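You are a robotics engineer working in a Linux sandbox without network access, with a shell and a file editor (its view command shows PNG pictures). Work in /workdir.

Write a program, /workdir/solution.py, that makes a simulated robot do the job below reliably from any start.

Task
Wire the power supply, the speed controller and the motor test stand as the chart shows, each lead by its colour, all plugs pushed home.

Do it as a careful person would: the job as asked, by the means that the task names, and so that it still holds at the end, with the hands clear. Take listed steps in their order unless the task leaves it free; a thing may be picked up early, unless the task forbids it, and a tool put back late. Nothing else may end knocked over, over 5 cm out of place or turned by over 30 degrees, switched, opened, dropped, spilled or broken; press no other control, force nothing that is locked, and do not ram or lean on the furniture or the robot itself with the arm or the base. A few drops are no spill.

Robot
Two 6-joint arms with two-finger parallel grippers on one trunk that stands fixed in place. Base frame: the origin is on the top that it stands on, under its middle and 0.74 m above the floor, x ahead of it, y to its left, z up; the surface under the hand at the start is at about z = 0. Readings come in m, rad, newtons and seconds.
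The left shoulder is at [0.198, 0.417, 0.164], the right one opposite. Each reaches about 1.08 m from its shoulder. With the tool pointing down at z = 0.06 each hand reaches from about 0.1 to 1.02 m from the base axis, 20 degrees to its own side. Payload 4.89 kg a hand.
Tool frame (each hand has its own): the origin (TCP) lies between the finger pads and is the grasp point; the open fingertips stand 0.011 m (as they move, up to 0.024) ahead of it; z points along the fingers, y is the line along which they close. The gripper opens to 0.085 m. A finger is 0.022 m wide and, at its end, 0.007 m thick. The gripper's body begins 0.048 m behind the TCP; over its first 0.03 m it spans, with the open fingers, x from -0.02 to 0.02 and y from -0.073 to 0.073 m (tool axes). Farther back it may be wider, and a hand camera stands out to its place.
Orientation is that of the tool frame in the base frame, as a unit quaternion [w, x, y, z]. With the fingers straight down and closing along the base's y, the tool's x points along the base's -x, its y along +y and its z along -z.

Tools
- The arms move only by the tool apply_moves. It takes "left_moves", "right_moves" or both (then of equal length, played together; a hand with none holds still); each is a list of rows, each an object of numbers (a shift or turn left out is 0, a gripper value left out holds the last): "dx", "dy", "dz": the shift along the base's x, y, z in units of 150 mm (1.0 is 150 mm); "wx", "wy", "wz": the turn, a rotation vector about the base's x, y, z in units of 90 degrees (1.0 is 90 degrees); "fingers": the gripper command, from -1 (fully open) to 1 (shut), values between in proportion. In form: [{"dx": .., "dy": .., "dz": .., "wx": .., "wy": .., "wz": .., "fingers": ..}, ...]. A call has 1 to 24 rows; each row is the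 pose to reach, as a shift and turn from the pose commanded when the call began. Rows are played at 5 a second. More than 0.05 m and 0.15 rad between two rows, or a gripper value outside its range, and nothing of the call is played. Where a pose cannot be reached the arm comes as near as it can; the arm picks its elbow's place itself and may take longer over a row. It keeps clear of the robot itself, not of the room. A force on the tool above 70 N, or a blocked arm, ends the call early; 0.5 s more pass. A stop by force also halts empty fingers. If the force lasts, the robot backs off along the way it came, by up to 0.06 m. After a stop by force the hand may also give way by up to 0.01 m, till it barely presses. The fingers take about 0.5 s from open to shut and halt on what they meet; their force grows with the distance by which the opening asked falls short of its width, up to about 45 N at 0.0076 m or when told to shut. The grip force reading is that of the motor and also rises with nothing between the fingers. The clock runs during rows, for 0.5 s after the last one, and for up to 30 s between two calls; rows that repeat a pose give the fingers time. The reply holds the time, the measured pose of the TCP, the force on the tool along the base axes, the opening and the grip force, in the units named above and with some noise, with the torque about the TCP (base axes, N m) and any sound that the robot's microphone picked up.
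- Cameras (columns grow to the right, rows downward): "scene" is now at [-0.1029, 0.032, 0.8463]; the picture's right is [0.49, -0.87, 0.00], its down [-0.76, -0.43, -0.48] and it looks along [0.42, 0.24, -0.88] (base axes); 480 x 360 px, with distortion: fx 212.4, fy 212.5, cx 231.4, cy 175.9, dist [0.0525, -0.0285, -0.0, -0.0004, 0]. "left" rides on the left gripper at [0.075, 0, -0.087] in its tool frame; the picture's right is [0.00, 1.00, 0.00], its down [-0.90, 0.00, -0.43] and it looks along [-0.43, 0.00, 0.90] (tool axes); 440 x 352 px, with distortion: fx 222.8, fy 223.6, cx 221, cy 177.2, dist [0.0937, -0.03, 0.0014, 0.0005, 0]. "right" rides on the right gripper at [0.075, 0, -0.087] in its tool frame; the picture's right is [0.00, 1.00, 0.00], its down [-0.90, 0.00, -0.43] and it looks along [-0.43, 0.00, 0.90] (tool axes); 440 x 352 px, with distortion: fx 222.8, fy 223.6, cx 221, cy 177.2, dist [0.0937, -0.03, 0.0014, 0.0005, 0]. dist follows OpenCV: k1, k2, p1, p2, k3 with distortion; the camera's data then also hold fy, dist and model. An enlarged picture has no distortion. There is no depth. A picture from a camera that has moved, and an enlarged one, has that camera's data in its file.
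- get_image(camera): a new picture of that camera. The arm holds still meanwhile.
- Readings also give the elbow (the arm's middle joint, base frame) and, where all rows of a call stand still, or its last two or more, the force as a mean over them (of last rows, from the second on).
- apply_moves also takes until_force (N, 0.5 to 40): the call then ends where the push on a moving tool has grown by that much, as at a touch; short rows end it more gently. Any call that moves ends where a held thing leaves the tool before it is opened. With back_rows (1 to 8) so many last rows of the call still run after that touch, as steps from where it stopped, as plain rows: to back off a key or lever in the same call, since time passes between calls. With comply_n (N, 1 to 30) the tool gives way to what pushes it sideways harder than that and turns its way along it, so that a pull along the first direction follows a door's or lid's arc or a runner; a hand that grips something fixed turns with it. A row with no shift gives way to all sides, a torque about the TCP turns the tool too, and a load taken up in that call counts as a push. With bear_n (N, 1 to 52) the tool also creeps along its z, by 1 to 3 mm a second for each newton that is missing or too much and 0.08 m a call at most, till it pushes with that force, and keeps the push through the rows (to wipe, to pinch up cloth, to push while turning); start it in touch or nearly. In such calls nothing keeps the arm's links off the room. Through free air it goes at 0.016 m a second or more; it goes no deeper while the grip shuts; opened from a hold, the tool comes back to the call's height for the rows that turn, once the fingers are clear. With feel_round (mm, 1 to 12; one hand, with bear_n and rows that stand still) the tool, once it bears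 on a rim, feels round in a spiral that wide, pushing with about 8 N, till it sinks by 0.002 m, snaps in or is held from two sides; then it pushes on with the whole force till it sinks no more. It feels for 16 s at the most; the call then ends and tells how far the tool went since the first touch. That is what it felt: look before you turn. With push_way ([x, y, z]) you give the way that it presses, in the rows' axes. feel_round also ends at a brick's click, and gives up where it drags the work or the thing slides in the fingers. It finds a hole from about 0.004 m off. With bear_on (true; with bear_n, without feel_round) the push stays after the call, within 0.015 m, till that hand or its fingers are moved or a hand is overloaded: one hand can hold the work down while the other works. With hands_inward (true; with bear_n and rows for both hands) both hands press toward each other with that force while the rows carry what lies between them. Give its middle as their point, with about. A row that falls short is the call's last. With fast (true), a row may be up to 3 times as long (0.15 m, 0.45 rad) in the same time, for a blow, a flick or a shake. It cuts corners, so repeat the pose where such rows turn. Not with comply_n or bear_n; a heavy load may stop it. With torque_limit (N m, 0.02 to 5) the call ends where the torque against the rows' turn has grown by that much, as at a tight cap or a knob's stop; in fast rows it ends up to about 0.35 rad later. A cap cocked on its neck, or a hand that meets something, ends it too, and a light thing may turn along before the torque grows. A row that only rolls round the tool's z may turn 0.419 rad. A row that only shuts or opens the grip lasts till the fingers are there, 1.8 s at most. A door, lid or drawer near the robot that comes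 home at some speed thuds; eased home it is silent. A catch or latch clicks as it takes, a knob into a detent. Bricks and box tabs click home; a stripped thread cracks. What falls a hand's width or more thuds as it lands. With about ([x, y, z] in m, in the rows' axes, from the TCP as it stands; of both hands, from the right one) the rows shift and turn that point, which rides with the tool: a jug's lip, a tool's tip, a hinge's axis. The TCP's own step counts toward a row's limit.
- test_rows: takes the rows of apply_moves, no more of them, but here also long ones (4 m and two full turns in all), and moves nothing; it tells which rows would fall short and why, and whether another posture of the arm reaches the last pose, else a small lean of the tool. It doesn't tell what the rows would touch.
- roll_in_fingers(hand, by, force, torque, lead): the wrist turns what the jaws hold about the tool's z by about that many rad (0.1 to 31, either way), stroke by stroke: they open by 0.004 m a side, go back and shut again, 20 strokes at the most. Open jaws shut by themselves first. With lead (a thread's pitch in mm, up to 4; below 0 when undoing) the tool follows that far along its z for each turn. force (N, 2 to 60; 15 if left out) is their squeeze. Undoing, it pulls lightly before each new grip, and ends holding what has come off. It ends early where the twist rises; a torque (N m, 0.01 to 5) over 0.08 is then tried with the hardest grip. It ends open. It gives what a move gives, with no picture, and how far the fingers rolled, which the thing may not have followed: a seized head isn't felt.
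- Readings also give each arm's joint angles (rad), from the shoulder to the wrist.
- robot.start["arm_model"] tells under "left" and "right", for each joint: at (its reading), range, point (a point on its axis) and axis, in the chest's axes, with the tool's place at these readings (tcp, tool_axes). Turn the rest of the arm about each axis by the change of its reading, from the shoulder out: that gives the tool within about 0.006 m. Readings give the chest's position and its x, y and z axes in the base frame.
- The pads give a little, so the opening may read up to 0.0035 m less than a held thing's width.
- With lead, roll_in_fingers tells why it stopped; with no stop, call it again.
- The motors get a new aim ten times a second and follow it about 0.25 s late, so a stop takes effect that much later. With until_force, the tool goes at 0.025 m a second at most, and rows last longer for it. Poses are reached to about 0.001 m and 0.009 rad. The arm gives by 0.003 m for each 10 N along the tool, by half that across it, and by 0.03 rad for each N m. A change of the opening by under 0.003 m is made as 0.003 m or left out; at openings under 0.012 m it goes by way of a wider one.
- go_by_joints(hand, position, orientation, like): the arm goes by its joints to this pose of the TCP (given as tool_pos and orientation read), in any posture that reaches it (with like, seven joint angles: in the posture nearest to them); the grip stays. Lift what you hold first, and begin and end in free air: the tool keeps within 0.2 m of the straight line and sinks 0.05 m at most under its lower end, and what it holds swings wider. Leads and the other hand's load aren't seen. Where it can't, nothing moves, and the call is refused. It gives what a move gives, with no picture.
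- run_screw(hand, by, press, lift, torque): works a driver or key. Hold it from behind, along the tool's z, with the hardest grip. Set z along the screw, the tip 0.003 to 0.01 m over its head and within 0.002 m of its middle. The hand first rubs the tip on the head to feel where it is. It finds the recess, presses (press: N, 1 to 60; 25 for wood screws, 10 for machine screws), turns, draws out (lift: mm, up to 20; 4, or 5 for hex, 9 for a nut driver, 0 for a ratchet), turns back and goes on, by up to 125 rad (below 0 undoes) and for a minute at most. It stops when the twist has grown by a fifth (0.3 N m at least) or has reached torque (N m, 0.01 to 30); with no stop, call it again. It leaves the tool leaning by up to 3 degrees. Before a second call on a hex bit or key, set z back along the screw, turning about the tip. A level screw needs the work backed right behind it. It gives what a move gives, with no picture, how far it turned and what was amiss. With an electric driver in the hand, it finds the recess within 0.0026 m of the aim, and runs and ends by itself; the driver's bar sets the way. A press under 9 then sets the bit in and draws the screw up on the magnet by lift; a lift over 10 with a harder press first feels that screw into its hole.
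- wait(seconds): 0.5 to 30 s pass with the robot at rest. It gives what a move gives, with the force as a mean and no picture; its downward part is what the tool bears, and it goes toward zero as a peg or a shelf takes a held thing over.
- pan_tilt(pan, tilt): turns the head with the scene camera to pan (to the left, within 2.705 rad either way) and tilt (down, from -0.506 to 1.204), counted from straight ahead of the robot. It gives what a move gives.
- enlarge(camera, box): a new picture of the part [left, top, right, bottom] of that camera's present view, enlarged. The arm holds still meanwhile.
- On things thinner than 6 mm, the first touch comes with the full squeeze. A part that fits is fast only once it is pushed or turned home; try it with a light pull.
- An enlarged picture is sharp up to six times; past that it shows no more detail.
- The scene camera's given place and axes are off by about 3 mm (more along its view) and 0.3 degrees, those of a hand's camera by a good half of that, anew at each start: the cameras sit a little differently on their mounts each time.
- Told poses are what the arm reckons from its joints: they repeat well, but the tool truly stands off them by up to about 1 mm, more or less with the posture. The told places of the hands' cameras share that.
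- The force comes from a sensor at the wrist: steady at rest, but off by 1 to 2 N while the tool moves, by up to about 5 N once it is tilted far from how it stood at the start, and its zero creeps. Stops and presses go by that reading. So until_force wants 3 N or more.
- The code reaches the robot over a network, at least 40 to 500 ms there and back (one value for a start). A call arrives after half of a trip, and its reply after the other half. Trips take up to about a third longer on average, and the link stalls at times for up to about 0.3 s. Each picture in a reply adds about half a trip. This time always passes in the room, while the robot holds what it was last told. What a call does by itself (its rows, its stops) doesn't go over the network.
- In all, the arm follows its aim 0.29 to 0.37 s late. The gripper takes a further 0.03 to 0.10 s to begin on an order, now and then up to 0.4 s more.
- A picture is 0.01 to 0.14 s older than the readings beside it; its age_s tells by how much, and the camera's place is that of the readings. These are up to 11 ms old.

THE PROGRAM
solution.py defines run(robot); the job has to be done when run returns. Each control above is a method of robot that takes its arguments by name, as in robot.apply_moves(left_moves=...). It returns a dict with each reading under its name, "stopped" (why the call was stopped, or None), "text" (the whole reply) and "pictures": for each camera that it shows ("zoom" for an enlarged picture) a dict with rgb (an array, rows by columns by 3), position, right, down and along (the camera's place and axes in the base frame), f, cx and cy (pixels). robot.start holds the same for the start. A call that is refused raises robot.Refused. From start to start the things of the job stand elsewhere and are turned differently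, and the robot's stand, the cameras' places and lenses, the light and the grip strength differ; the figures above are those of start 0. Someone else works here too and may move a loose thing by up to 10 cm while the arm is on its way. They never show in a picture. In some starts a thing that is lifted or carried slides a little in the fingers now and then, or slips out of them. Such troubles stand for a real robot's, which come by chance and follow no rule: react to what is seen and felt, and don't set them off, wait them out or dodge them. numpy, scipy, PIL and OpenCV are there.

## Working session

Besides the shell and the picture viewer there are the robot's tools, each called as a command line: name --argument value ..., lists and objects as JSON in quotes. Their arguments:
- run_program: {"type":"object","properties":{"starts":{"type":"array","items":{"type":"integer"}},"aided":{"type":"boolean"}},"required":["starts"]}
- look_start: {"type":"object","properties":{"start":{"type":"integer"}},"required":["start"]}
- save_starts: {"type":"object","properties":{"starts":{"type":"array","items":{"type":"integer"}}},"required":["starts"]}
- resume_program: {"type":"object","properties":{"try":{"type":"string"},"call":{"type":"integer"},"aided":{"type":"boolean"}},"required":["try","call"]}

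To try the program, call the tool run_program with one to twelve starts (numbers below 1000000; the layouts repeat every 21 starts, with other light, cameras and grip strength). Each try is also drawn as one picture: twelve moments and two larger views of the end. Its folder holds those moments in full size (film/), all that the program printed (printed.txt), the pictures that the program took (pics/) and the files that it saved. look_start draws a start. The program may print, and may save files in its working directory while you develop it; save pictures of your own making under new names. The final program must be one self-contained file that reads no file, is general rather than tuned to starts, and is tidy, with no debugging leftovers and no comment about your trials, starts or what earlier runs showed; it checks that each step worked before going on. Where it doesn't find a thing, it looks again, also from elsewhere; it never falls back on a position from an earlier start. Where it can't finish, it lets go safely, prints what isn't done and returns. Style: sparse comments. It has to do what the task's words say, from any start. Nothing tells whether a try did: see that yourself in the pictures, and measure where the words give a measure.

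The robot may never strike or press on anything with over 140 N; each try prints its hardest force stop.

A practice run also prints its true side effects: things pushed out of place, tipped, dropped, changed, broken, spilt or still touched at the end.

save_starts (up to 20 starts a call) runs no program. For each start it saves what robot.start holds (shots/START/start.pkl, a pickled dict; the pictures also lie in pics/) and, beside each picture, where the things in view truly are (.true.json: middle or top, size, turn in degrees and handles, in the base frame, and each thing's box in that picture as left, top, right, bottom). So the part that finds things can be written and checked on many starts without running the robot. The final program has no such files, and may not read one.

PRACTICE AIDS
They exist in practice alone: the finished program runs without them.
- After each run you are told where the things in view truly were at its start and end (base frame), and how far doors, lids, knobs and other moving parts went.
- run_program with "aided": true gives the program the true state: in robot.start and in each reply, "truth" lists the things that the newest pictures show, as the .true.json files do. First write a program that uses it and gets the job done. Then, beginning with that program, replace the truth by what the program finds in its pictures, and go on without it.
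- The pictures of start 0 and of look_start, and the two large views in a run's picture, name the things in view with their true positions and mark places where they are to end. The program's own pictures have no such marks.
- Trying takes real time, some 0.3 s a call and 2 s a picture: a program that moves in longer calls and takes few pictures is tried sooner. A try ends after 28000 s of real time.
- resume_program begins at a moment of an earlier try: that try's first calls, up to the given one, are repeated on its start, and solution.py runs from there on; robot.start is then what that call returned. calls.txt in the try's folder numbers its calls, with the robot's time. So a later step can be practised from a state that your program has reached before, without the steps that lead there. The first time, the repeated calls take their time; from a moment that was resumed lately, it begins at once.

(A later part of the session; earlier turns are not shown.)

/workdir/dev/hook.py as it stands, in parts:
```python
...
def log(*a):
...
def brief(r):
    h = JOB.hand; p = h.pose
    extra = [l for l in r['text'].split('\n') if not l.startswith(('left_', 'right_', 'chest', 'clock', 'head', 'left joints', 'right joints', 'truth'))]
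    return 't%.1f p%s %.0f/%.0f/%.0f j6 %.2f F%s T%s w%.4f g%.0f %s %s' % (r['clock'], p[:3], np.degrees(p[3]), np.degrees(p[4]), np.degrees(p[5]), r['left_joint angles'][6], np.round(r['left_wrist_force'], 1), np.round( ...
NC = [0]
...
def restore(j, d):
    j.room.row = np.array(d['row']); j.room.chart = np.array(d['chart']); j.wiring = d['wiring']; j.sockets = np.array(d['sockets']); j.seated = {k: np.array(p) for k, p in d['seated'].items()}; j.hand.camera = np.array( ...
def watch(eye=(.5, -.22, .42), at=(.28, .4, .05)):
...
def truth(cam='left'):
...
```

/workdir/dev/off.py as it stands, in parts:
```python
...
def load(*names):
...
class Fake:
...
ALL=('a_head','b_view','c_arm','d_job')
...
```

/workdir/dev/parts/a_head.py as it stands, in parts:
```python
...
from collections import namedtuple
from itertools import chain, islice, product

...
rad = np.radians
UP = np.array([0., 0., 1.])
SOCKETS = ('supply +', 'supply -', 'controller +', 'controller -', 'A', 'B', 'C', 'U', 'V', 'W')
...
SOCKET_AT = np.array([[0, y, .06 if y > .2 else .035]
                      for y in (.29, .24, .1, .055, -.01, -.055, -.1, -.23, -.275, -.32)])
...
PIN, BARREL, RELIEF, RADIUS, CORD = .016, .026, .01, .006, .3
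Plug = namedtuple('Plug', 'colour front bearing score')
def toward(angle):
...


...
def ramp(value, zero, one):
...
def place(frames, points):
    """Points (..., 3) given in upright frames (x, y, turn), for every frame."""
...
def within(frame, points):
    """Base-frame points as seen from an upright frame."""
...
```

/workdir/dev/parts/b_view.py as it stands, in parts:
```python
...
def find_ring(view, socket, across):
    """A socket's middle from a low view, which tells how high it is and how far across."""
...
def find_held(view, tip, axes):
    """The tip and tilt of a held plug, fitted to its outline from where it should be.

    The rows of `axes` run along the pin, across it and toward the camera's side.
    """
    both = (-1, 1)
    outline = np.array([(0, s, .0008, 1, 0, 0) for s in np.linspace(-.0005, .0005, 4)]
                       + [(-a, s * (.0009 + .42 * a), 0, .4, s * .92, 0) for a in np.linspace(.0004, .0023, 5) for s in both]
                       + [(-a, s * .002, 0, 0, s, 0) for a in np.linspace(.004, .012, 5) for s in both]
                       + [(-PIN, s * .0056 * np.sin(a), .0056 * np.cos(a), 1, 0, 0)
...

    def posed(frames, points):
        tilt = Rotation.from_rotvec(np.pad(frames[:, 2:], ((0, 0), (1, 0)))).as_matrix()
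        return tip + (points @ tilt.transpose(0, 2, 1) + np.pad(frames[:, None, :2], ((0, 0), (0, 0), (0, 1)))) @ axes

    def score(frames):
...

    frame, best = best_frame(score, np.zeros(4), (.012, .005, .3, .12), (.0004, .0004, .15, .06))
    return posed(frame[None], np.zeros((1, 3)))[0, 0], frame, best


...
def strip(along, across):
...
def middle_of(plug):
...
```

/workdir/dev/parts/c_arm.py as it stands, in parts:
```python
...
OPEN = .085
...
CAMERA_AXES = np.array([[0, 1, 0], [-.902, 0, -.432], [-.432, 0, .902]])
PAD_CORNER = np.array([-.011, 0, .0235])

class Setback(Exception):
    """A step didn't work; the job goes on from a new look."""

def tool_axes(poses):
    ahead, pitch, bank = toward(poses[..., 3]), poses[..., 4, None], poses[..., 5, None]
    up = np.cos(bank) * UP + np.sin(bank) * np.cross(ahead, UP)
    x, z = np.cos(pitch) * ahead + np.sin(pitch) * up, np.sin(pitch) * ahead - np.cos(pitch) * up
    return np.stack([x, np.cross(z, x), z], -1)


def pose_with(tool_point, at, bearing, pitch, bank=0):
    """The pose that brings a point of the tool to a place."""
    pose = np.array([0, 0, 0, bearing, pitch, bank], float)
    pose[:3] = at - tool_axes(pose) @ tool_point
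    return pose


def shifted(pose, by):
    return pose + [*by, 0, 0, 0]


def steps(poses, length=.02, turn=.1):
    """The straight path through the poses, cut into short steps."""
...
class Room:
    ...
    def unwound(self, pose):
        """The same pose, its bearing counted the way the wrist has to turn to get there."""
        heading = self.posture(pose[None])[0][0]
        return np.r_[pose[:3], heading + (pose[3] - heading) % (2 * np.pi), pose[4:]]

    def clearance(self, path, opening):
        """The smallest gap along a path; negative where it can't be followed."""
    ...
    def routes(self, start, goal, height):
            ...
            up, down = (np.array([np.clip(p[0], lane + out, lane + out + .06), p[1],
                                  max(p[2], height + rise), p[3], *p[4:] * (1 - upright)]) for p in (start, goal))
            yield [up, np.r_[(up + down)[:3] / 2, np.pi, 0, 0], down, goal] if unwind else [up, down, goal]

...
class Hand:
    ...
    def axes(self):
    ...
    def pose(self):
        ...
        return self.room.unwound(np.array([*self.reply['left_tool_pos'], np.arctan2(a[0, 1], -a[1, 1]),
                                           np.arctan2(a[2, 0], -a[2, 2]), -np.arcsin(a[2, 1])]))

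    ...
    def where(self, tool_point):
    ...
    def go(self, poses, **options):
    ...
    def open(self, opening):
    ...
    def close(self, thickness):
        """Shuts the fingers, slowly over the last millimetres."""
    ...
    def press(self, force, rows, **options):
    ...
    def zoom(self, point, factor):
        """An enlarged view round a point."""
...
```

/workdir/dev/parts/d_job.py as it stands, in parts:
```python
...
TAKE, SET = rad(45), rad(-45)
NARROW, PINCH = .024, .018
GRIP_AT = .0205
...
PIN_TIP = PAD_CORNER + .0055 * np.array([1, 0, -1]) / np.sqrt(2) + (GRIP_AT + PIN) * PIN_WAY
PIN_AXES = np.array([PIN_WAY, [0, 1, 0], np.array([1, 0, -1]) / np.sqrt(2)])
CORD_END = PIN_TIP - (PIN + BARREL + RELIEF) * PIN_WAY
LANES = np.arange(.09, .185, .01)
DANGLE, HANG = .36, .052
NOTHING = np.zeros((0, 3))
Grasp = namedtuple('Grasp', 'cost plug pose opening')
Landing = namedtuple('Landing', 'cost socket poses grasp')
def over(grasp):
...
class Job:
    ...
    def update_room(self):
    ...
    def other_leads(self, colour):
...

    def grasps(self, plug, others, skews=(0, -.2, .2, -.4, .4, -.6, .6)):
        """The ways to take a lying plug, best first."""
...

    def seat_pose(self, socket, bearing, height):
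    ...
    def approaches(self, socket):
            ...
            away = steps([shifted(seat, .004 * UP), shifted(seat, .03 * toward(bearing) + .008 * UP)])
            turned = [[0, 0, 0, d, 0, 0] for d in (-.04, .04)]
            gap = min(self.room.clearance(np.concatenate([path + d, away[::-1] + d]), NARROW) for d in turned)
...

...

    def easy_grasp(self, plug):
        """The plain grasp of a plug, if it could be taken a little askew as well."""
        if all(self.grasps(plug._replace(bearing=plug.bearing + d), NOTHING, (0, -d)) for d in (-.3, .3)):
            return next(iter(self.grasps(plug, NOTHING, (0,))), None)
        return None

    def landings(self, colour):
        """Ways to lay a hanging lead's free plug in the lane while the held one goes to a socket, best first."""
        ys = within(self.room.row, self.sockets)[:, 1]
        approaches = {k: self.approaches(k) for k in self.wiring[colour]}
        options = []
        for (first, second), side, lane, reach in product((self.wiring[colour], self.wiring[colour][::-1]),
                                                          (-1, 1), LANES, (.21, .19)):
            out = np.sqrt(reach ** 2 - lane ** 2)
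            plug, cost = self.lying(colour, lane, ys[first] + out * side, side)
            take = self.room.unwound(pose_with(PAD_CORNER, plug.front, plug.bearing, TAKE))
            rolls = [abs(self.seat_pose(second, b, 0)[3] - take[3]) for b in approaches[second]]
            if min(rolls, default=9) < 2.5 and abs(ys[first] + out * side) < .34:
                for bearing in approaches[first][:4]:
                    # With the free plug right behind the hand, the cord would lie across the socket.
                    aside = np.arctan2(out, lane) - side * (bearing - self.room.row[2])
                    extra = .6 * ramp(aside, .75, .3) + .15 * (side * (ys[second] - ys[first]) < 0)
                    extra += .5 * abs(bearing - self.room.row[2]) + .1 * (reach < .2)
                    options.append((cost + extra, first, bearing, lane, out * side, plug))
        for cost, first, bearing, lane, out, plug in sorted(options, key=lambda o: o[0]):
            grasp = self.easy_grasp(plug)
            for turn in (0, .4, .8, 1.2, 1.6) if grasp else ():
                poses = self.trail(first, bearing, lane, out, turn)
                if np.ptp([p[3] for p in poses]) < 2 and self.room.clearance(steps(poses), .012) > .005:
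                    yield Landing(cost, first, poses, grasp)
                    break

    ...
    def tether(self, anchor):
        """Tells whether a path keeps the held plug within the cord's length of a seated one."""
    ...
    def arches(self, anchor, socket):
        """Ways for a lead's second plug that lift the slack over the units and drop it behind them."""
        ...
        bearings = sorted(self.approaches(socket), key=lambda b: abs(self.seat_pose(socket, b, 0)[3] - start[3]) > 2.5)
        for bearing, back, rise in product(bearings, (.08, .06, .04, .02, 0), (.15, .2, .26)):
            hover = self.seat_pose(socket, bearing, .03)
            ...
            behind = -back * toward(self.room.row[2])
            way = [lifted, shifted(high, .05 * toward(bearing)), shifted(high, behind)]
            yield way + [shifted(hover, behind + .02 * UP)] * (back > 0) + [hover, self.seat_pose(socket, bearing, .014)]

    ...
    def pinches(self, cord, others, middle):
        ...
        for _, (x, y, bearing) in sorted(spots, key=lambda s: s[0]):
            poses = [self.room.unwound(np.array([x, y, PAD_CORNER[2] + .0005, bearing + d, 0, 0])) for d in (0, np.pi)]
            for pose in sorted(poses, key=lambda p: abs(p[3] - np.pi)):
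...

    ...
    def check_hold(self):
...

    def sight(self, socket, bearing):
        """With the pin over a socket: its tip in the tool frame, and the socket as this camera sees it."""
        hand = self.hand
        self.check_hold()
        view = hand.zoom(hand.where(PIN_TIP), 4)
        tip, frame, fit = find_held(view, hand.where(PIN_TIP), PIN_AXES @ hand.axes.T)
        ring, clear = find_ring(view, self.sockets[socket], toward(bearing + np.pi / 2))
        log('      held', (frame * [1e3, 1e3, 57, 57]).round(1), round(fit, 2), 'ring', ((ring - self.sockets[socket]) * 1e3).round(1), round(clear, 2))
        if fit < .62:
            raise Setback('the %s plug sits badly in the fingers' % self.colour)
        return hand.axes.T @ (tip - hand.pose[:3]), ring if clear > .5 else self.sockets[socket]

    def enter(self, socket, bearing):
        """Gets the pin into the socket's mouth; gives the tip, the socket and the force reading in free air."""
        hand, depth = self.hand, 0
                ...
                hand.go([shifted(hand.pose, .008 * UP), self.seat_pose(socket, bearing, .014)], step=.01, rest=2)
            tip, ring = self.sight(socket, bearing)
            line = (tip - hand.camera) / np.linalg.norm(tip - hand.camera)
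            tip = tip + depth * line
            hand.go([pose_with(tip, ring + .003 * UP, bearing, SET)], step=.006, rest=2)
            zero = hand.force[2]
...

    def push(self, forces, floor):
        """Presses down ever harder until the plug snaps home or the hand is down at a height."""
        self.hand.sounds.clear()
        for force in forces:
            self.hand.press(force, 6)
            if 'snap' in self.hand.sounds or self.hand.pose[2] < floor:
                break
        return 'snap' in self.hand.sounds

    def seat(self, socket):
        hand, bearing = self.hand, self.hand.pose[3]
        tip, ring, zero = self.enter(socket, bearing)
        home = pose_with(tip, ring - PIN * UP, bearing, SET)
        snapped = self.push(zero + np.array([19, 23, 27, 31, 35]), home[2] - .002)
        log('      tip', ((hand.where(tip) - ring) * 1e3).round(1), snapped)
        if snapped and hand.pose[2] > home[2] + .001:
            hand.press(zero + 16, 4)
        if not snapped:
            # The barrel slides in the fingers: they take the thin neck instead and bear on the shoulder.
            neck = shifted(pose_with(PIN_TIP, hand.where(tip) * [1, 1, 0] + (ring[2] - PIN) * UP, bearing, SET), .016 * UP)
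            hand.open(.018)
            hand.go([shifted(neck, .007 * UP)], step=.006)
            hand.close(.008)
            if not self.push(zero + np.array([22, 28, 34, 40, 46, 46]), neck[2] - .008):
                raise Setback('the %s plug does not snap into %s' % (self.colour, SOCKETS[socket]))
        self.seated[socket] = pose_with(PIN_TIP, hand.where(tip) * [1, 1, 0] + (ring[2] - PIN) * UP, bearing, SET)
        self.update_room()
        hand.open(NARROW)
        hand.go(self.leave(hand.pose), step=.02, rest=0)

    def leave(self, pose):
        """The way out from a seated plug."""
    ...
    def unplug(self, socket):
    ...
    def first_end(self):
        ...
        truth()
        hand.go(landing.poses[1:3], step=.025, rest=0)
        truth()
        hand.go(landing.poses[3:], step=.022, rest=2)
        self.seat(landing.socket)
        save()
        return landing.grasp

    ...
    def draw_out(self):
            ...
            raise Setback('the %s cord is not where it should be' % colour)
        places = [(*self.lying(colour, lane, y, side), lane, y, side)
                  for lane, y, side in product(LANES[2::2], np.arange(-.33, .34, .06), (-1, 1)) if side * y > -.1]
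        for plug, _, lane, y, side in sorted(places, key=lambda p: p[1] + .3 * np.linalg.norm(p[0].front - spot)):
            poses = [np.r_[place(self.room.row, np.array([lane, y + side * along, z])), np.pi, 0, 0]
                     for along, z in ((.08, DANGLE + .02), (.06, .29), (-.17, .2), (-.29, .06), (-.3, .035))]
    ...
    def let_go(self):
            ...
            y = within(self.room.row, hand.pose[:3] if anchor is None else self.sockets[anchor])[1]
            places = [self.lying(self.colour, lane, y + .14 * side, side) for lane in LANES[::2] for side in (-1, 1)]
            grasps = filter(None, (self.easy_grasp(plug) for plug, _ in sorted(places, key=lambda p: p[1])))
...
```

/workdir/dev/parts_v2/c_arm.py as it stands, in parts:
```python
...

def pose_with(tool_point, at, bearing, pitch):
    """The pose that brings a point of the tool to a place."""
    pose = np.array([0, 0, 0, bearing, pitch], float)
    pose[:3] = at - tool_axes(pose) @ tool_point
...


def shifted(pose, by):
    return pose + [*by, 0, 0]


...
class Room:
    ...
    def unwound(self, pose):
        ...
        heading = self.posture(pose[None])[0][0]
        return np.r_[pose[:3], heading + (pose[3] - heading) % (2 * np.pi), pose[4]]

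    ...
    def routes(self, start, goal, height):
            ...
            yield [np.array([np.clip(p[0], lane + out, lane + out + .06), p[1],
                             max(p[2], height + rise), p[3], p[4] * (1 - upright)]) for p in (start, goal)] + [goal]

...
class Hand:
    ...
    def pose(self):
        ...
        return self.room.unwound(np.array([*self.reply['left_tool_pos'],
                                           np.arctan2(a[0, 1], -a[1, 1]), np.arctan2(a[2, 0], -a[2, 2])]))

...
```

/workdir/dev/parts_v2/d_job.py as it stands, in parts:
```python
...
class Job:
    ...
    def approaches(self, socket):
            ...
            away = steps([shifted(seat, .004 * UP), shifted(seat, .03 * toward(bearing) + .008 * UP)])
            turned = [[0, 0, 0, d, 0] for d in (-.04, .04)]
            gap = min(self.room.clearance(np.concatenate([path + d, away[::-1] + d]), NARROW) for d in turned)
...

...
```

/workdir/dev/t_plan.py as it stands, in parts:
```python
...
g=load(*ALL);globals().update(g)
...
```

View /workdir/dev/m1.png

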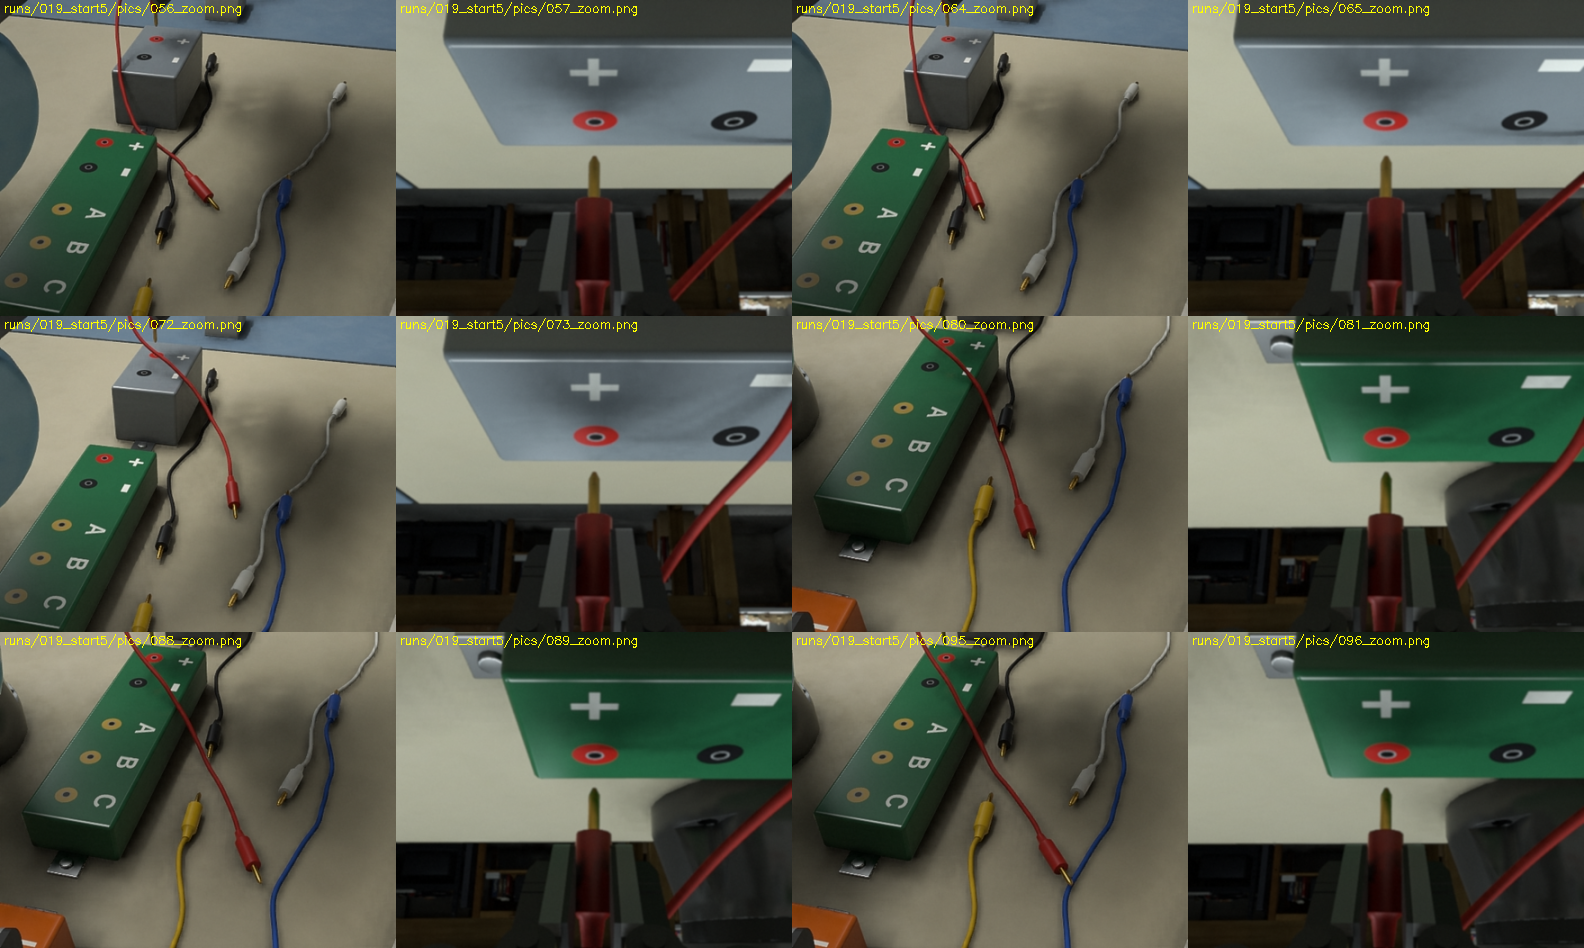

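View /workdir/start0/pics/000_scene.png

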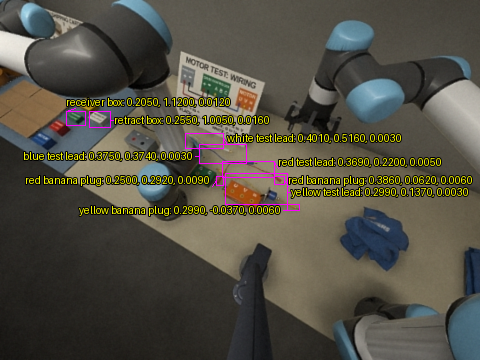

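```bash
cd /workdir/dev; cp -r parts parts_v3; grep -h "held\|close \[" ../runs/01[5678]_*/log.txt | head -40; cat t_plan.py; cat off.py
```

```text
      close [0.3849 0.0525 0.006 ] 255.0 1.79 off [-0.0008  0.0015] [0.06, 0.26, 0.26]
      held [ 0.6 -0.5  0.  -0.4] 0.88 ring [-0.   0.9  0.7] 0.71
      close [0.3124 0.5205 0.006 ] 309.0 1.8 off [-0.0335 -0.0011] []
      close [ 0.4703 -0.1512  0.006 ] 276.0 1.8 off [ 0.0011 -0.0015] [0.04, 0.24, 0.24]
      held [-0.9  0.   0.   0. ] 0.87 ring [-0.   0.3 -0.4] 0.7
      close [ 0.5194 -0.1859  0.006 ] 278.0 1.8 off [ 0.0016 -0.0011] [0.28, 0.37, 0.59]
      held [-1.2 -0.7 -1.  -0.8] 0.88 ring [ 0.  -0.3  0.5] 0.71
      close [0.3258 0.0133 0.006 ] 302.0 1.59 off [-0.0384 -0.0631] []
      close [0.3693 0.1662 0.006 ] 91.0 1.8 off [-0.0013  0.0009] [0.0, 0.2, 0.2]
      held [ 0.  -0.1  1.   0.4] 0.87 ring [0.  1.2 0.7] 0.71
      close [0.2895 0.3024 0.006 ] 283.0 1.6 off [-0.0656 -0.0246] []
      held [-0.7 -0.1  0.   0. ] 0.88 ring [ 0.   0.  -0.7] 0.71
      close [ 0.4709 -0.1508  0.006 ] 277.0 1.8 off [ 0.0016 -0.001 ] [0.06, 0.26, 0.26]
      held [ 0.6 -1.3 -3.8 -2.3] 0.87 ring [-0.   0.3  0.3] 0.71
      close [0.3505 0.2319 0.006 ] 318.0 1.8 off [-0.0138 -0.001 ] []
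      close [ 0.5192 -0.1858  0.006 ] 278.0 1.8 off [ 0.0011 -0.0013] [0.28, 0.38, 0.58]
      held [-1.2 -0.7 -1.  -1.1] 0.88 ring [ 0.1 -0.4  1.5] 0.71
      close [0.3481 0.1091 0.006 ] 322.0 1.8 off [-0.0164  0.026 ] [0.72]
      close [0.3487 0.1095 0.006 ] 318.0 1.77 off [0.0005 0.0004] [0.76]
      close [ 0.3804 -0.0364  0.006 ] 272.0 1.77 off [-0.0009 -0.0018] [0.0, 0.2, 0.2]
      held [1.1 0.3 0.  1.5] 0.82 ring [ 0.  -0.7 -0.5] 0.71
      close [ 0.3764 -0.2027  0.006 ] 272.0 1.79 off [-0.0002  0.0003] [0.06, 0.26, 0.31]
      held [-0.4  0.1  0.   0.4] 0.86 ring [-0.   1.2  0.7] 0.71
      held [0.8 0.3 1.  0.4] 0.84 ring [ 0.  -0.9 -0.5] 0.71
from off import *
import time,sys
g=load(*ALL);globals().update(g)
W={'black': (1, 3), 'red': (0, 2), 'blue': (5, 7), 'white': (6, 9), 'yellow': (4, 8)}
def at(j,pose):
    q=Rotation.from_matrix(tool_axes(pose)).as_quat();j.hand.reply={**j.hand.reply,'left_tool_pos':list(pose[:3]),'left_orientation':[q[3],*q[:3]]}
for k,d in pickle.load(open('cache.pkl','rb')).items():
    if len(sys.argv)>1 and str(k) not in sys.argv[1:]:continue
    j=Job(Fake());j.room.row=d['row'];j.room.chart=d['chart'];j.sockets=place(d['row'],SOCKET_AT);j.wiring=W;j.update_room()
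    j.plugs={c:[Plug(*p) for p in P] for c,P in d['plugs'].items()};j.cords=dict(d['cords'])
    print('== start',k,'row',d['row'][1].round(2),'chart',d['chart'].round(2))
    while j.open_colours():
        t=time.time();c,gr=j.choose();s='%-6s grasp %s'%(c,'NONE' if gr is None else '%.2f'%gr.cost)
        if gr is None or gr.cost>.9:
            P=next(j.pinches(j.cords[c],j.other_leads(c),np.median(j.cords[c],0)),None);s+=' pinch %s'%(None if P is None else P.round(2))
        try:way,L=j.plan_landing(c,shifted(gr.pose,.035*UP) if gr else np.array([.38,j.room.row[1],.2,np.pi,0,0]))
        except Setback:print(s,'NO LANDING');j.seated.update(dict.fromkeys(W[c]));continue
        pl=L.grasp.plug
        s+=' way %d | %-12s b%4.0f land %.2f %s %4.0f turn %4.0f'%(len(way),SOCKETS[L.socket],np.degrees(L.poses[-1][3]),L.cost,(pl.front-[*d['row'][:2],0])[:2].round(2),np.degrees(pl.bearing),np.degrees(L.poses[0][3]))
        j.seated[L.socket]=None;j.update_room();G=j.grasps(pl,j.other_leads(c));s2=sum(W[c])-L.socket
        at(j,shifted(G[0].pose,.03*UP));r=j.room.first_clear(j.hand.pose,j.arches(L.socket,s2),.012,j.tether(L.socket))
        s+=' | 2nd %.2f '%G[0].cost+('NO WAY' if r is None else 'b%4.0f back %.2f z %.2f %.2f'%(np.degrees(r[-1][3]),r[-1][0]-r[2][0],r[0][2],r[2][2]))
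        j.seated[s2]=None;j.update_room();j.cords[c]=np.zeros((0,3));print(s,'%.1fs'%(time.time()-t))
import json,cv2,glob,numpy as np
def picture(f):
    d=json.load(open(f[:-4]+'.json'));d['rgb']=cv2.imread(f)[...,::-1];return d
def load(*names):
    g={'DBG':[],'log':print}
    for n in names:
        exec(compile(open(f'/workdir/dev/parts/{n}.py').read(),n,'exec'),g)
    return g
import pickle,re,ast
class Fake:
    def __init__(s,k=0):s.start=pickle.load(open(f'/workdir/shots/{k}/start.pkl','rb'))
def state(D,n=0):
    L=[l for l in open(D+'/log.txt') if l.startswith('STATE')][n];return ast.literal_eval(L[L.index('{'):])
def job(g,D,n=0):
    j=g['Job'](Fake());d=state(D,n)
    j.room.row=np.array(d['row']);j.room.chart=np.array(d['chart']);j.wiring=d['wiring'];j.sockets=np.array(d['sockets']);j.seated=dict.fromkeys(d["seated"]);j.update_room();return j
ALL=('a_head','b_view','c_arm','d_job')
np.set_printoptions(precision=4,suppress=True,linewidth=200)
```

```bash
cd /workdir/dev; cat > patch.py <<'EOF'
def sub(name, *pairs):
    f='/workdir/dev/'+name; s=open(f).read()
    for a,b in zip(pairs[::2],pairs[1::2]):
        assert s.count(a)==1,(s.count(a),a)
        s=s.replace(a,b)
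    open(f,'w').write(s)
def method(name, meth, text):
    import re
    f='/workdir/dev/'+name; s=open(f).read()
    m=re.search(r'^( *)def %s\(.*?(?=^\1def |^\1@|^\1# ----|^class |^def |^# -----|\Z)'%meth,s,re.S|re.M); assert m,meth
    old=m.group(0); tail=old[len(old.rstrip('\n')):]
    s=s.replace(old,(text.strip('\n')+tail) if text.strip() else '')
    open(f,'w').write(s)
EOF
python3 - <<'EOF'
from patch import *
C='parts/c_arm.py';D='parts/d_job.py';B='parts/b_view.py'
method(C,'tool_axes','''
def tool_axes(poses):
    ahead, pitch = toward(poses[..., 3]), poses[..., 4, None]
    x, z = np.cos(pitch) * ahead + np.sin(pitch) * UP, np.sin(pitch) * ahead - np.cos(pitch) * UP
    return np.stack([x, np.cross(z, x), z], -1)
''')
sub(C,'bearing, pitch, bank=0):','bearing, pitch):','[0, 0, 0, bearing, pitch, bank]','[0, 0, 0, bearing, pitch]','pose + [*by, 0, 0, 0]','pose + [*by, 0, 0]',
 '(2 * np.pi), pose[4:]]','(2 * np.pi), pose[4]]','*p[4:] * (1 - upright)','p[4] * (1 - upright)','/ 2, np.pi, 0, 0]','/ 2, np.pi, 0]',
 'np.arctan2(a[2, 0], -a[2, 2]), -np.arcsin(a[2, 1])]))','np.arctan2(a[2, 0], -a[2, 2])]))',
 "PAD_CORNER = np.array([-.011, 0, .0235])","FINGER_END, PAD_CORNER = np.array([0, 0, .0235]), np.array([-.011, 0, .0235])")
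sub(D,'[[0, 0, 0, d, 0, 0] for','[[0, 0, 0, d, 0] for','bearing + d, 0, 0]','bearing + d, 0]','z])), np.pi, 0, 0]','z])), np.pi, 0]')
sub('hook.py',"p%s %.0f/%.0f/%.0f j6","p%s %.0f/%.0f j6"," np.degrees(p[5]),","","k: np.array(p) for k, p","k: np.array(p[:5]) for k, p")
sub(B,'''        return tip + (points @ tilt.transpose(0, 2, 1) + np.pad(frames[:, None, :2], ((0, 0), (0, 0), (0, 1)))) @ axes
''','''        tilted = (points + [PIN, 0, 0]) @ tilt.transpose(0, 2, 1) - [PIN, 0, 0]
        return tip + (tilted + np.pad(frames[:, None, :2], ((0, 0), (0, 0), (0, 1)))) @ axes
''','(.012, .005, .3, .12), (.0004, .0004, .15, .06))','(.012, .004, .4, .12), (.0004, .0004, .08, .06))')
sub(D,"DANGLE, HANG = .36, .052","DANGLE, HANG, TRAIL = .36, .045, .25","skews=(0, -.2, .2, -.4, .4, -.6, .6)):","skews=np.arange(-.8, .85, .1)):")
method(D,'grasps','''
    def grasps(self, plug, others, skews=SKEWS):
        """The ways to take a lying plug, best first."""
        spot = (plug.front - GRIP_AT * toward(plug.bearing)) * [1, 1, 0] + .0005 * UP
        near = np.abs(within((*spot[:2], plug.bearing), others))
        crowd = min(1, ((near[:, 0] < .014) & (near[:, 1] < .013)).sum() / 8)
        crowd += .3 * min(1, ((near[:, 0] < .03) & (near[:, 1] < .021)).sum() / 20)
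        found = []
        for skew in skews:
            if found and crowd + abs(skew) > min(g.cost for g in found):
                break
            opening = NARROW + .02 * skew ** 2
            pose = self.room.unwound(pose_with(PAD_CORNER, spot, plug.bearing + skew, TAKE))
            gap = self.room.clearance(steps([over(pose), shifted(pose, .04 * UP), pose]), opening)
            if gap > .003 and self.room.clearance(over(pose)[None], OPEN) > .01:
                found.append(Grasp(crowd + abs(skew) + .3 * ramp(gap, .012, .003), plug, pose, opening))
        return sorted(found, key=lambda g: g.cost)
''')
sub(D,"LANES = np.arange(.09, .185, .01)","LANES = np.arange(.1, .175, .01)\nSKEWS = sorted(np.linspace(-.8, .8, 17), key=abs)")
method(D,'lying','''
    def lying(self, colour, lane, y, bearing):
        """A plug laid in the lane, and how awkward it would be to take it from about there."""
        plug = Plug(colour, place(self.room.row, np.array([lane, y, RADIUS])), self.room.row[2] + bearing, 0)
        off = within((*middle_of(plug)[:2], plug.bearing), self.other_leads(colour))
        cost = 1 - np.exp(-np.exp(-(off[:, 0] / .04) ** 2 - (off[:, 1] / .025) ** 2).sum() / 100)
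        cost += .5 * ramp(within(self.room.chart, plug.front)[0], -.07, -.02)
        return plug, cost + .5 * (np.linalg.norm(self.shunned - plug.front, axis=1) < .03).sum()
''')
method(D,'easy_grasp','''
    def easy_grasp(self, plug):
        """The best grasp of a plug, if it could still be taken lying a little differently."""
        strays = [plug._replace(front=plug.front + [.02 * a, 0, 0], bearing=plug.bearing + .15 * b)
                  for a, b in ((0, 0), (-1, -1), (-1, 1), (1, -1), (1, 1))]
        found = list(takewhile(bool, (self.grasps(stray, NOTHING) for stray in strays)))
        return found[0][0] if len(found) == len(strays) else None
''')
sub('parts/a_head.py','chain, islice, product','chain, islice, product, takewhile')
method(D,'landings','''
    def landings(self, colour):
        """Ways to lay a hanging lead's free plug in the lane while the held one goes to a socket, best first."""
        ys = within(self.room.row, self.sockets)[:, 1]
        approaches = {k: self.approaches(k) for k in self.wiring[colour]}
        options = []
        for (first, second), side, lane in product((self.wiring[colour], self.wiring[colour][::-1]), (-1, 1), LANES):
            out = side * np.sqrt(TRAIL ** 2 - lane ** 2)
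            plug, cost = self.lying(colour, lane, ys[first] + out, np.arctan2(out, lane))
            grasp = self.easy_grasp(plug) if approaches[second] and abs(ys[first] + out) < .36 else None
            for bearing in approaches[first][:4] if grasp else ():
                # With the free plug right behind the hand, the cord would lie across the socket.
                extra = .6 * ramp(side * (plug.bearing - bearing), .75, .3) + .5 * abs(bearing - self.room.row[2])
                roll = min(abs(self.seat_pose(second, b, 0)[3] - grasp.pose[3]) for b in approaches[second])
                extra += .5 * grasp.cost + (roll > 2.5) + .15 * (side * (ys[second] - ys[first]) < 0)
                extra += abs(approaches[second][0] - self.room.row[2]) < -1
                options.append((cost + extra, first, bearing, lane, side, grasp))
        for cost, first, bearing, lane, side, grasp in sorted(options, key=lambda o: o[0]):
            for turn in (0, .3, .6, .9, 1.2, 1.5):
                poses = self.trail(first, bearing, lane, side, turn)
                if np.ptp([p[3] for p in poses]) < 2 and self.room.clearance(steps(poses), .012) > .005:
                    yield Landing(cost, first, poses, grasp)
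                    break
'''.replace("                extra += abs(approaches[second][0] - self.room.row[2]) < -1\n",""))
method(D,'trail','''
    def trail(self, socket, bearing, lane, side, turn):
        """Poses that let the free plug touch down, draw it along the lane and end over the socket.

        The cord stays nearly taut, which keeps it off the socket.
        """
        hover = self.seat_pose(socket, bearing, .014)
        y = within(self.room.row, self.sockets[socket])[1]
        poses = []
        for along, z, share in ((.28, DANGLE, 1), (.26, .27, 1), (.03, .24, .3), (-.02, .17, .1)):
            heading = hover[3] + share * turn * np.sign(np.pi - hover[3])
            hanging = place(self.room.row, np.array([lane - .01, y + along * side, z]))
            poses.append(self.room.unwound(pose_with(CORD_END, hanging + HANG * toward(heading), heading, SET)))
        return poses + [shifted(hover, .03 * toward(bearing) + .03 * UP), shifted(hover, .008 * UP), hover]
''')
sub(D,"for bearing, back, rise in product(bearings, (.08, .06, .04, .02, 0), (.15, .2, .26)):","for unwind, bearing, back, rise in product((0, 1), bearings, (.08, .06, .04, .02, 0), (.15, .2, .26)):",
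"            way = [lifted, shifted(high, .05 * toward(bearing)), shifted(high, behind)]\n",
"""            upright = np.r_[place(self.room.row, np.array([.16, 0, rise]))[0], (start + high)[1] / 2, rise, np.pi, 0]
            way = [lifted] + [upright] * unwind + [shifted(high, .05 * toward(bearing)), shifted(high, behind)]
""")
method(D,'sight','''
    def sight(self, socket, bearing):
        """With the pin over a socket: its tip in the tool frame, the pitch that stands it upright, and the socket."""
        hand = self.hand
        self.check_hold()
        view = hand.zoom(hand.where(PIN_TIP), 4)
        tip, frame, fit = find_held(view, hand.where(PIN_TIP), PIN_AXES @ hand.axes.T)
        ring, clear = find_ring(view, self.sockets[socket], toward(bearing + np.pi / 2))
        log('      held', (frame * [1e3, 1e3, 57, 57]).round(1), round(fit, 2), 'ring', ((ring - self.sockets[socket]) * 1e3).round(1), round(clear, 2))
        if fit < .62:
            raise Setback('the %s plug sits badly in the fingers' % self.colour)
        pitch = SET + np.clip(frame[2] - np.clip(frame[2], -.035, .035), -.15, .35)
        return hand.axes.T @ (tip - hand.pose[:3]), pitch, ring if clear > .5 else self.sockets[socket]
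''')
sub(D,"tip, ring = self.sight(socket, bearing)","tip, pitch, ring = self.sight(socket, bearing)","ring + .003 * UP, bearing, SET)","ring + .003 * UP, bearing, pitch)")
method(D,'push','''
    def push(self, forces, floor):
        """Presses down ever harder until the plug snaps home or the hand is down at a height."""
        for force in forces:
            if 'snap' in self.hand.sounds or self.hand.pose[2] < floor:
                break
            self.hand.press(force, 6)
        return 'snap' in self.hand.sounds

    def shove(self, mouth, bearing, zero):
        """Pushes a plug home by its shoulder, for when the barrel slides in the fingers."""
        hand = self.hand
        for pitch in rad([-20, -30, -40]):
            home = self.room.unwound(pose_with(FINGER_END, mouth + (BARREL - .0045 * np.tan(pitch)) * UP, bearing, pitch))
            if self.room.clearance(steps([hand.pose, shifted(home, .014 * UP), home]), PINCH) > 0:
                break
        for proud in (.004, .009, .014):
            hand.open(PINCH)
            hand.go([shifted(home, proud * UP)], step=.008)
            hand.close(.008)
            if hand.width < .0095:
                break
        snapped = self.push(zero + np.array([22, 28, 34, 40, 46, 46]), home[2] - .003)
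        log('      shoved', round((hand.pose[2] - home[2]) * 1e3, 1), snapped)
        return snapped or hand.pose[2] < home[2] + .001
''')
method(D,'seat','''
    def seat(self, socket):
        hand, bearing = self.hand, self.hand.pose[3]
        hand.sounds.clear()
        tip, ring, zero = self.enter(socket, bearing)
        home = pose_with(tip, ring - PIN * UP, *hand.pose[3:])
        snapped = self.push(zero + np.array([19, 23, 27, 31, 35]), home[2] - .002)
        log('      tip', ((hand.where(tip) - ring) * 1e3).round(1), snapped)
        if snapped and hand.pose[2] > home[2] + .001:
            hand.press(zero + 16, 4)
        mouth = np.r_[hand.where(tip)[:2], ring[2]]
        self.seated[socket] = pose_with(PIN_TIP, mouth - PIN * UP, bearing, SET)
        snapped = snapped or self.shove(mouth, bearing, zero)
        self.update_room()
        hand.open(NARROW)
        hand.go(self.leave(hand.pose), step=.02, rest=0)
        if not snapped:
            self.unplug(socket)
            raise Setback('the %s plug does not snap into %s' % (self.colour, SOCKETS[socket]))
''')
sub(D,'''        truth()
        hand.go(landing.poses[1:3], step=.025, rest=0)
        truth()
        hand.go(landing.poses[3:], step=.022, rest=2)
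''','''        hand.go(landing.poses[1:], step=.027, rest=2)
''',
"places = [(*self.lying(colour, lane, y, side), lane, y, side)","places = [(*self.lying(colour, lane, y, side * np.pi / 2), lane, y, side)",
"places = [self.lying(self.colour, lane, y + .14 * side, side) for lane in LANES[::2] for side in (-1, 1)]",
"places = [self.lying(self.colour, lane, y + .14 * side, side * np.pi / 2)\n                      for lane in LANES[::2] for side in (-1, 1)]")
sub('t_plan.py','np.pi,0,0]','np.pi,0]')
EOF
timeout 560 python3 t_plan.py 0 1 2 3 4 5 6 7
```

```text
== start 0 row 0.44 chart [0.48 0.49 0.  ]
red    grasp 0.00 way 3 | supply +     b 360 land 0.61 [0.13 0.08]  -59 turn  360 | 2nd 0.47 b 360 back 0.08 z 0.15 0.26 1.5s
black  grasp 0.08 way 3 | supply -     b 350 land 0.38 [0.13 0.03]  -59 turn  281 | 2nd 0.17 b 360 back 0.08 z 0.15 0.26 1.6s
blue   grasp 0.00 way 3 | U            b   0 land 1.20 [ 0.14 -0.02]   56 turn   69 | 2nd 0.20 b 360 back 0.04 z 0.15 0.24 1.2s
white  grasp 0.00 way 3 | C            b 340 land 0.57 [0.16 0.09]   50 turn  288 | 2nd 0.50 b  30 back 0.08 z 0.15 0.19 1.4s
yellow grasp 0.05 way 3 | V            b   0 land 1.00 [ 0.15 -0.08]   53 turn   52 | 2nd 0.00 b 360 back 0.06 z 0.15 0.14 1.4s
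== start 2 row 0.34 chart [0.47 0.25 0.11]
red    grasp 0.01 way 3 | supply +     b 360 land 0.43 [0.15 0.09]  -53 turn  274 | 2nd 0.40 b 360 back 0.06 z 0.15 0.26 1.5s
blue   grasp 0.09 way 3 | U            b  10 land 0.20 [ 0.13 -0.02]   59 turn   96 | 2nd 0.17 b  30 back 0.00 z 0.15 0.24 2.1s
white  grasp 0.06 way 3 | W            b  30 land 0.56 [ 0.12 -0.1 ]   61 turn   30 | 2nd 0.04 NO WAY 2.9s
black  grasp 0.73 way 3 | supply -     b 360 land 0.30 [0.13 0.03]  -59 turn  343 | 2nd 1.46 b 360 back 0.04 z 0.15 0.27 1.9s
yellow grasp NONE pinch None way 3 | A            b 340 land 0.63 [0.14 0.2 ]   56 turn  254 | 2nd 0.60 b   0 back 0.06 z 0.15 0.14 1.9s
== start 3 row 0.39 chart [ 0.46  0.3  -0.14]
red    grasp 0.03 way 3 | supply +     b 360 land 0.29 [0.13 0.08]  -59 turn  360 | 2nd 0.17 b 360 back 0.08 z 0.15 0.26 1.4s
blue   grasp 0.23 way 3 | B            b 320 land 1.13 [0.15 0.15]   53 turn  251 | 2nd 1.80 b   0 back 0.08 z 0.15 0.24 2.1s
white  grasp 0.00 way 3 | W            b  30 land 0.67 [ 0.13 -0.11]   59 turn  116 | 2nd 0.01 NO WAY 2.7s
black  grasp 0.71 way 3 | supply -     b 360 land 0.05 [0.17 0.06]  -47 turn  343 | 2nd 0.10 b 360 back 0.06 z 0.15 0.27 1.7s
yellow grasp NONE pinch [0.3  0.25 0.02 1.87 0.  ] way 3 | A            b 370 land 1.34 [ 0.12 -0.23]  -61 turn  301 | 2nd 0.50 b   0 back 0.06 z 0.15 0.14 2.6s
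== start 4 row 0.44 chart [ 0.45  0.35 -0.08]
black  grasp 0.00 way 3 | supply -     b 360 land 0.57 [0.13 0.03]  -59 turn  360 | 2nd 0.47 b 360 back 0.08 z 0.15 0.26 1.5s
red    grasp 0.38 way 3 | supply +     b 360 land 0.49 [0.17 0.11]  -47 turn  343 | 2nd 0.80 b 360 back 0.08 z 0.15 0.26 1.7s
blue   grasp 0.00 way 3 | U            b  30 land 1.95 [ 0.14 -0.02]   56 turn  116 | 2nd 0.20 b 360 back 0.04 z 0.15 0.24 2.7s
white  grasp 0.00 way 3 | C            b 330 land 2.00 [ 0.13 -0.31]  -59 turn  261 | 2nd 0.71 b  30 back 0.08 z 0.15 0.19 2.6s
yellow grasp 0.00 NO LANDING
== start 5 row 0.44 chart [ 0.48  0.33 -0.24]
red    grasp 0.00 way 3 | supply +     b 360 land 0.33 [0.13 0.08]  -59 turn  360 | 2nd 0.17 b 360 back 0.08 z 0.15 0.26 1.5s
black  grasp 0.75 way 3 | supply -     b 360 land 0.36 [0.13 0.03]  -59 turn  360 | 2nd 0.17 b 360 back 0.08 z 0.15 0.26 1.5s
blue   grasp 0.00 way 3 | B            b 360 land 1.50 [ 0.14 -0.26]  -56 turn  308 | 2nd 0.87 b   0 back 0.08 z 0.15 0.24 1.3s
white  grasp 0.00 way 3 | C            b 320 land 0.80 [0.15 0.1 ]   53 turn  286 | 2nd 0.60 b  30 back 0.08 z 0.15 0.19 1.9s
yellow grasp 0.32 way 3 | A            b 370 land 0.60 [0.16 0.18]   50 turn  336 | 2nd 0.60 b   0 back 0.06 z 0.15 0.14 1.6s
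== start 7 row 0.24 chart [0.46 0.3  0.09]
red    grasp 0.00 way 3 | controller + b 330 land 1.04 [ 0.13 -0.11]  -59 turn  296 | 2nd 0.50 b 360 back 0.08 z 0.15 0.23 2.3s
black  grasp 0.27 way 3 | controller - b  30 land 0.72 [ 0.13 -0.16]  -59 turn   99 | 2nd 0.40 b 360 back 0.06 z 0.15 0.24 2.5s
blue   grasp 0.00 way 3 | U            b   0 land 0.02 [ 0.16 -0.04]   50 turn   17 | 2nd 0.00 NO WAY 5.0s
white  grasp 0.28 way 3 | C            b  20 land 0.51 [0.13 0.11]   59 turn  106 | 2nd 0.17 b  30 back 0.08 z 0.15 0.19 2.7s
yellow grasp 0.19 way 3 | V            b   0 land 0.00 [ 0.15 -0.08]   53 turn   17 | 2nd 0.00 NO WAY 3.1s
```

```bash
cd /workdir/dev; cat > t_dbg.py <<'EOF'
from off import *
import time,sys
g=load(*ALL);globals().update(g)
W={'black': (1, 3), 'red': (0, 2), 'blue': (5, 7), 'white': (6, 9), 'yellow': (4, 8)}
def at(j,pose):
    q=Rotation.from_matrix(tool_axes(pose)).as_quat();j.hand.reply={**j.hand.reply,'left_tool_pos':list(pose[:3]),'left_orientation':[q[3],*q[:3]]}
C=pickle.load(open('cache.pkl','rb'))
for k,first,second,lane,col in ((7,7,5,.16,'blue'),(7,8,4,.15,'yellow'),(2,9,6,.12,'white')):
    d=C[k];j=Job(Fake());j.room.row=d['row'];j.room.chart=d['chart'];j.sockets=place(d['row'],SOCKET_AT);j.wiring=W;j.cords=dict(d['cords']);j.seated[first]=None;j.update_room()
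    out=np.sqrt(.25**2-lane**2);pl,_=j.lying(col,lane,SOCKET_AT[first,1]+out,np.arctan2(out,lane));G=j.grasps(pl,NOTHING)[0]
    at(j,shifted(G.pose,.03*UP));print(k,j.hand.pose,'appr',np.degrees(j.approaches(second)).round(),j.sockets[second])
    T=j.tether(first)
    for n,way in enumerate(j.arches(first,second)):
        if n%15 not in (0,12) or n>45:continue
        P=[j.room.unwound(p) for p in (j.hand.pose,*way)]
        print(n,[(round(np.degrees(b[3])),round(j.room.clearance(steps([a,b]),.012),3),bool(T(steps([a,b])))) for a,b in zip(P,P[1:])])
for k in (7,2,3,0):
    d=C[k];j=Job(Fake());j.room.row=d['row'];j.room.chart=d['chart'];j.sockets=place(d['row'],SOCKET_AT);j.update_room()
    print(k,d['row'])
    for s in range(10):print('  ',SOCKETS[s],j.sockets[s,1].round(2),[round(np.degrees(j.seat_pose(s,b,0)[3])) for b in j.approaches(s)])
EOF
python3 t_dbg.py
```

```text
7 [0.3662 0.1796 0.0549 0.8763 0.7854] appr [ 0. 10. 20. 30. 40.] [0.225 0.185 0.035]
0 [(50, np.float64(0.005), True), (0, np.float64(0.005), True), (0, np.float64(0.083), True), (0, np.float64(0.069), True), (0, np.float64(0.051), True), (0, np.float64(0.035), True)]
12 [(50, np.float64(0.005), True), (0, np.float64(0.005), True), (0, np.float64(0.137), True), (0, np.float64(0.051), True), (0, np.float64(0.035), True)]
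15 [(50, np.float64(0.005), True), (10, np.float64(0.006), True), (10, np.float64(0.071), True), (10, np.float64(0.056), True), (10, np.float64(0.051), True), (10, np.float64(0.035), True)]
27 [(50, np.float64(0.005), True), (10, np.float64(0.006), True), (10, np.float64(0.127), True), (10, np.float64(0.051), True), (10, np.float64(0.035), True)]
30 [(50, np.float64(0.005), True), (20, np.float64(0.007), True), (20, np.float64(0.06), True), (20, np.float64(0.044), True), (20, np.float64(0.051), True), (20, np.float64(0.035), True)]
42 [(50, np.float64(0.005), True), (20, np.float64(0.007), True), (20, np.float64(0.117), True), (20, np.float64(0.051), True), (20, np.float64(0.035), True)]
45 [(50, np.float64(0.005), True), (30, np.float64(0.008), True), (30, np.float64(0.047), True), (30, np.float64(0.018), True), (30, np.float64(0.033), True), (30, np.float64(0.035), True)]
7 [0.3574 0.1415 0.0549 0.9273 0.7854] appr [ 10.  20.  30.  40. -40.] [0.225 0.23  0.035]
0 [(53, np.float64(0.01), True), (10, np.float64(0.009), True), (10, np.float64(0.042), True), (10, np.float64(0.022), False), (10, np.float64(0.036), True), (10, np.float64(0.035), True)]
12 [(53, np.float64(0.01), True), (10, np.float64(0.009), True), (10, np.float64(0.081), True), (10, np.float64(0.051), True), (10, np.float64(0.035), True)]
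15 [(53, np.float64(0.01), True), (20, np.float64(0.01), True), (20, np.float64(0.028), True), (20, np.float64(0.007), False), (20, np.float64(0.022), True), (20, np.float64(0.035), True)]
27 [(53, np.float64(0.01), True), (20, np.float64(0.01), True), (20, np.float64(0.081), True), (20, np.float64(0.051), True), (20, np.float64(0.035), True)]
30 [(53, np.float64(0.01), True), (30, np.float64(0.011), True), (30, np.float64(0.008), True), (30, np.float64(-0.014), False), (30, np.float64(0.003), True), (30, np.float64(0.035), True)]
42 [(53, np.float64(0.01), True), (30, np.float64(0.011), True), (30, np.float64(0.081), True), (30, np.float64(0.051), True), (30, np.float64(0.035), True)]
45 [(53, np.float64(0.01), True), (40, np.float64(0.012), False), (40, np.float64(-0.02), True), (40, np.float64(-0.038), False), (40, np.float64(-0.022), True), (40, np.float64(0.035), True)]
2 [0.3309 0.2109 0.0549 1.0701 0.7854] appr [ 10.  20.  30.  40. -40.] [0.225  0.2373 0.035 ]
0 [(61, np.float64(0.006), True), (10, np.float64(0.005), True), (10, np.float64(0.008), True), (10, np.float64(0.006), True), (10, np.float64(0.031), True), (10, np.float64(0.035), True)]
12 [(61, np.float64(0.006), True), (10, np.float64(0.005), True), (10, np.float64(0.086), True), (10, np.float64(0.051), True), (10, np.float64(0.035), True)]
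15 [(61, np.float64(0.006), True), (20, np.float64(0.006), True), (20, np.float64(-0.008), True), (20, np.float64(-0.01), True), (20, np.float64(0.016), True), (20, np.float64(0.035), True)]
27 [(61, np.float64(0.006), True), (20, np.float64(0.006), False), (20, np.float64(0.073), True), (20, np.float64(0.051), True), (20, np.float64(0.035), True)]
30 [(61, np.float64(0.006), True), (30, np.float64(0.007), True), (30, np.float64(-0.022), True), (30, np.float64(-0.024), True), (30, np.float64(-0.002), True), (30, np.float64(0.035), True)]
42 [(61, np.float64(0.006), True), (30, np.float64(0.007), False), (30, np.float64(0.06), True), (30, np.float64(0.051), True), (30, np.float64(0.035), True)]
45 [(61, np.float64(0.006), True), (40, np.float64(0.008), False), (40, np.float64(-0.032), True), (40, np.float64(-0.043), True), (40, np.float64(-0.024), True), (40, np.float64(0.035), True)]
7 [0.225 0.24  0.   ]
   supply + 0.53 [360, 370, 350, 380, 340, 390, 330, 400, 320]
   supply - 0.48 [360, 370, 350, 380, 340, 390, 330, 400, 320]
   controller + 0.34 [350, 340, 330, 320]
   controller - 0.3 [30, 330, 40, 320]
   A 0.23 [10, 20, 30, 40, 320]
   B 0.18 [0, 10, 20, 30, 40]
   C 0.14 [0, 10, -10, 20, 30, 40]
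   U 0.01 [0, 10, -10, 20, -20, 30, -30, 40]
   V -0.04 [0, 10, -10, 20, 30, 40]
   W -0.08 [30, 40]
2 [0.225  0.3373 0.    ]
   supply + 0.63 [360, 370, 350, 380, 340, 390, 330, 400, 320]
   supply - 0.58 [360, 370, 350, 380, 340, 390, 330, 400, 320]
   controller + 0.44 [360, 370, 350, 380, 340, 390, 330, 320]
   controller - 0.39 [360, 370, 350, 340, 330, 320]
   A 0.33 [350, 340, 330, 320]
   B 0.28 [30, 330, 40, 320]
   C 0.24 [10, 20, 30, 40, 320]
   U 0.11 [0, 10, -10, 20, -20, 30, 40]
   V 0.06 [0, 10, -10, 20, 30, 40]
   W 0.02 [30, 40]
3 [0.225 0.392 0.   ]
   supply + 0.68 [360, 370, 350, 380, 340, 390, 330, 400, 320]
   supply - 0.63 [360, 370, 350, 380, 340, 390, 330, 400, 320]
   controller + 0.49 [360, 370, 350, 380, 340, 390, 330, 400, 320]
   controller - 0.45 [360, 370, 350, 380, 340, 390, 330, 320]
   A 0.38 [360, 370, 350, 340, 330, 320]
   B 0.34 [350, 340, 330, 320]
   C 0.29 [30, 330, 40, 320]
   U 0.16 [0, 10, -10, 20, 30, 40]
   V 0.12 [0, 10, -10, 20, 30, 40]
   W 0.07 [30, 40]
0 [0.225  0.4373 0.    ]
   supply + 0.73 [360, 370, 350, 380, 340, 390, 330, 400, 320]
   supply - 0.68 [360, 370, 350, 380, 340, 390, 330, 400, 320]
   controller + 0.54 [360, 370, 350, 380, 340, 390, 330, 400, 320]
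   controller - 0.49 [360, 370, 350, 380, 340, 390, 330, 400, 320]
   A 0.43 [360, 370, 350, 380, 340, 330, 320]
   B 0.38 [360, 370, 350, 340, 330, 320]
   C 0.34 [350, 340, 330, 320]
   U 0.21 [0, 10, 20, 30, 40]
   V 0.16 [0, 10, -10, 20, 30, 40]
   W 0.12 [30, 40]
```

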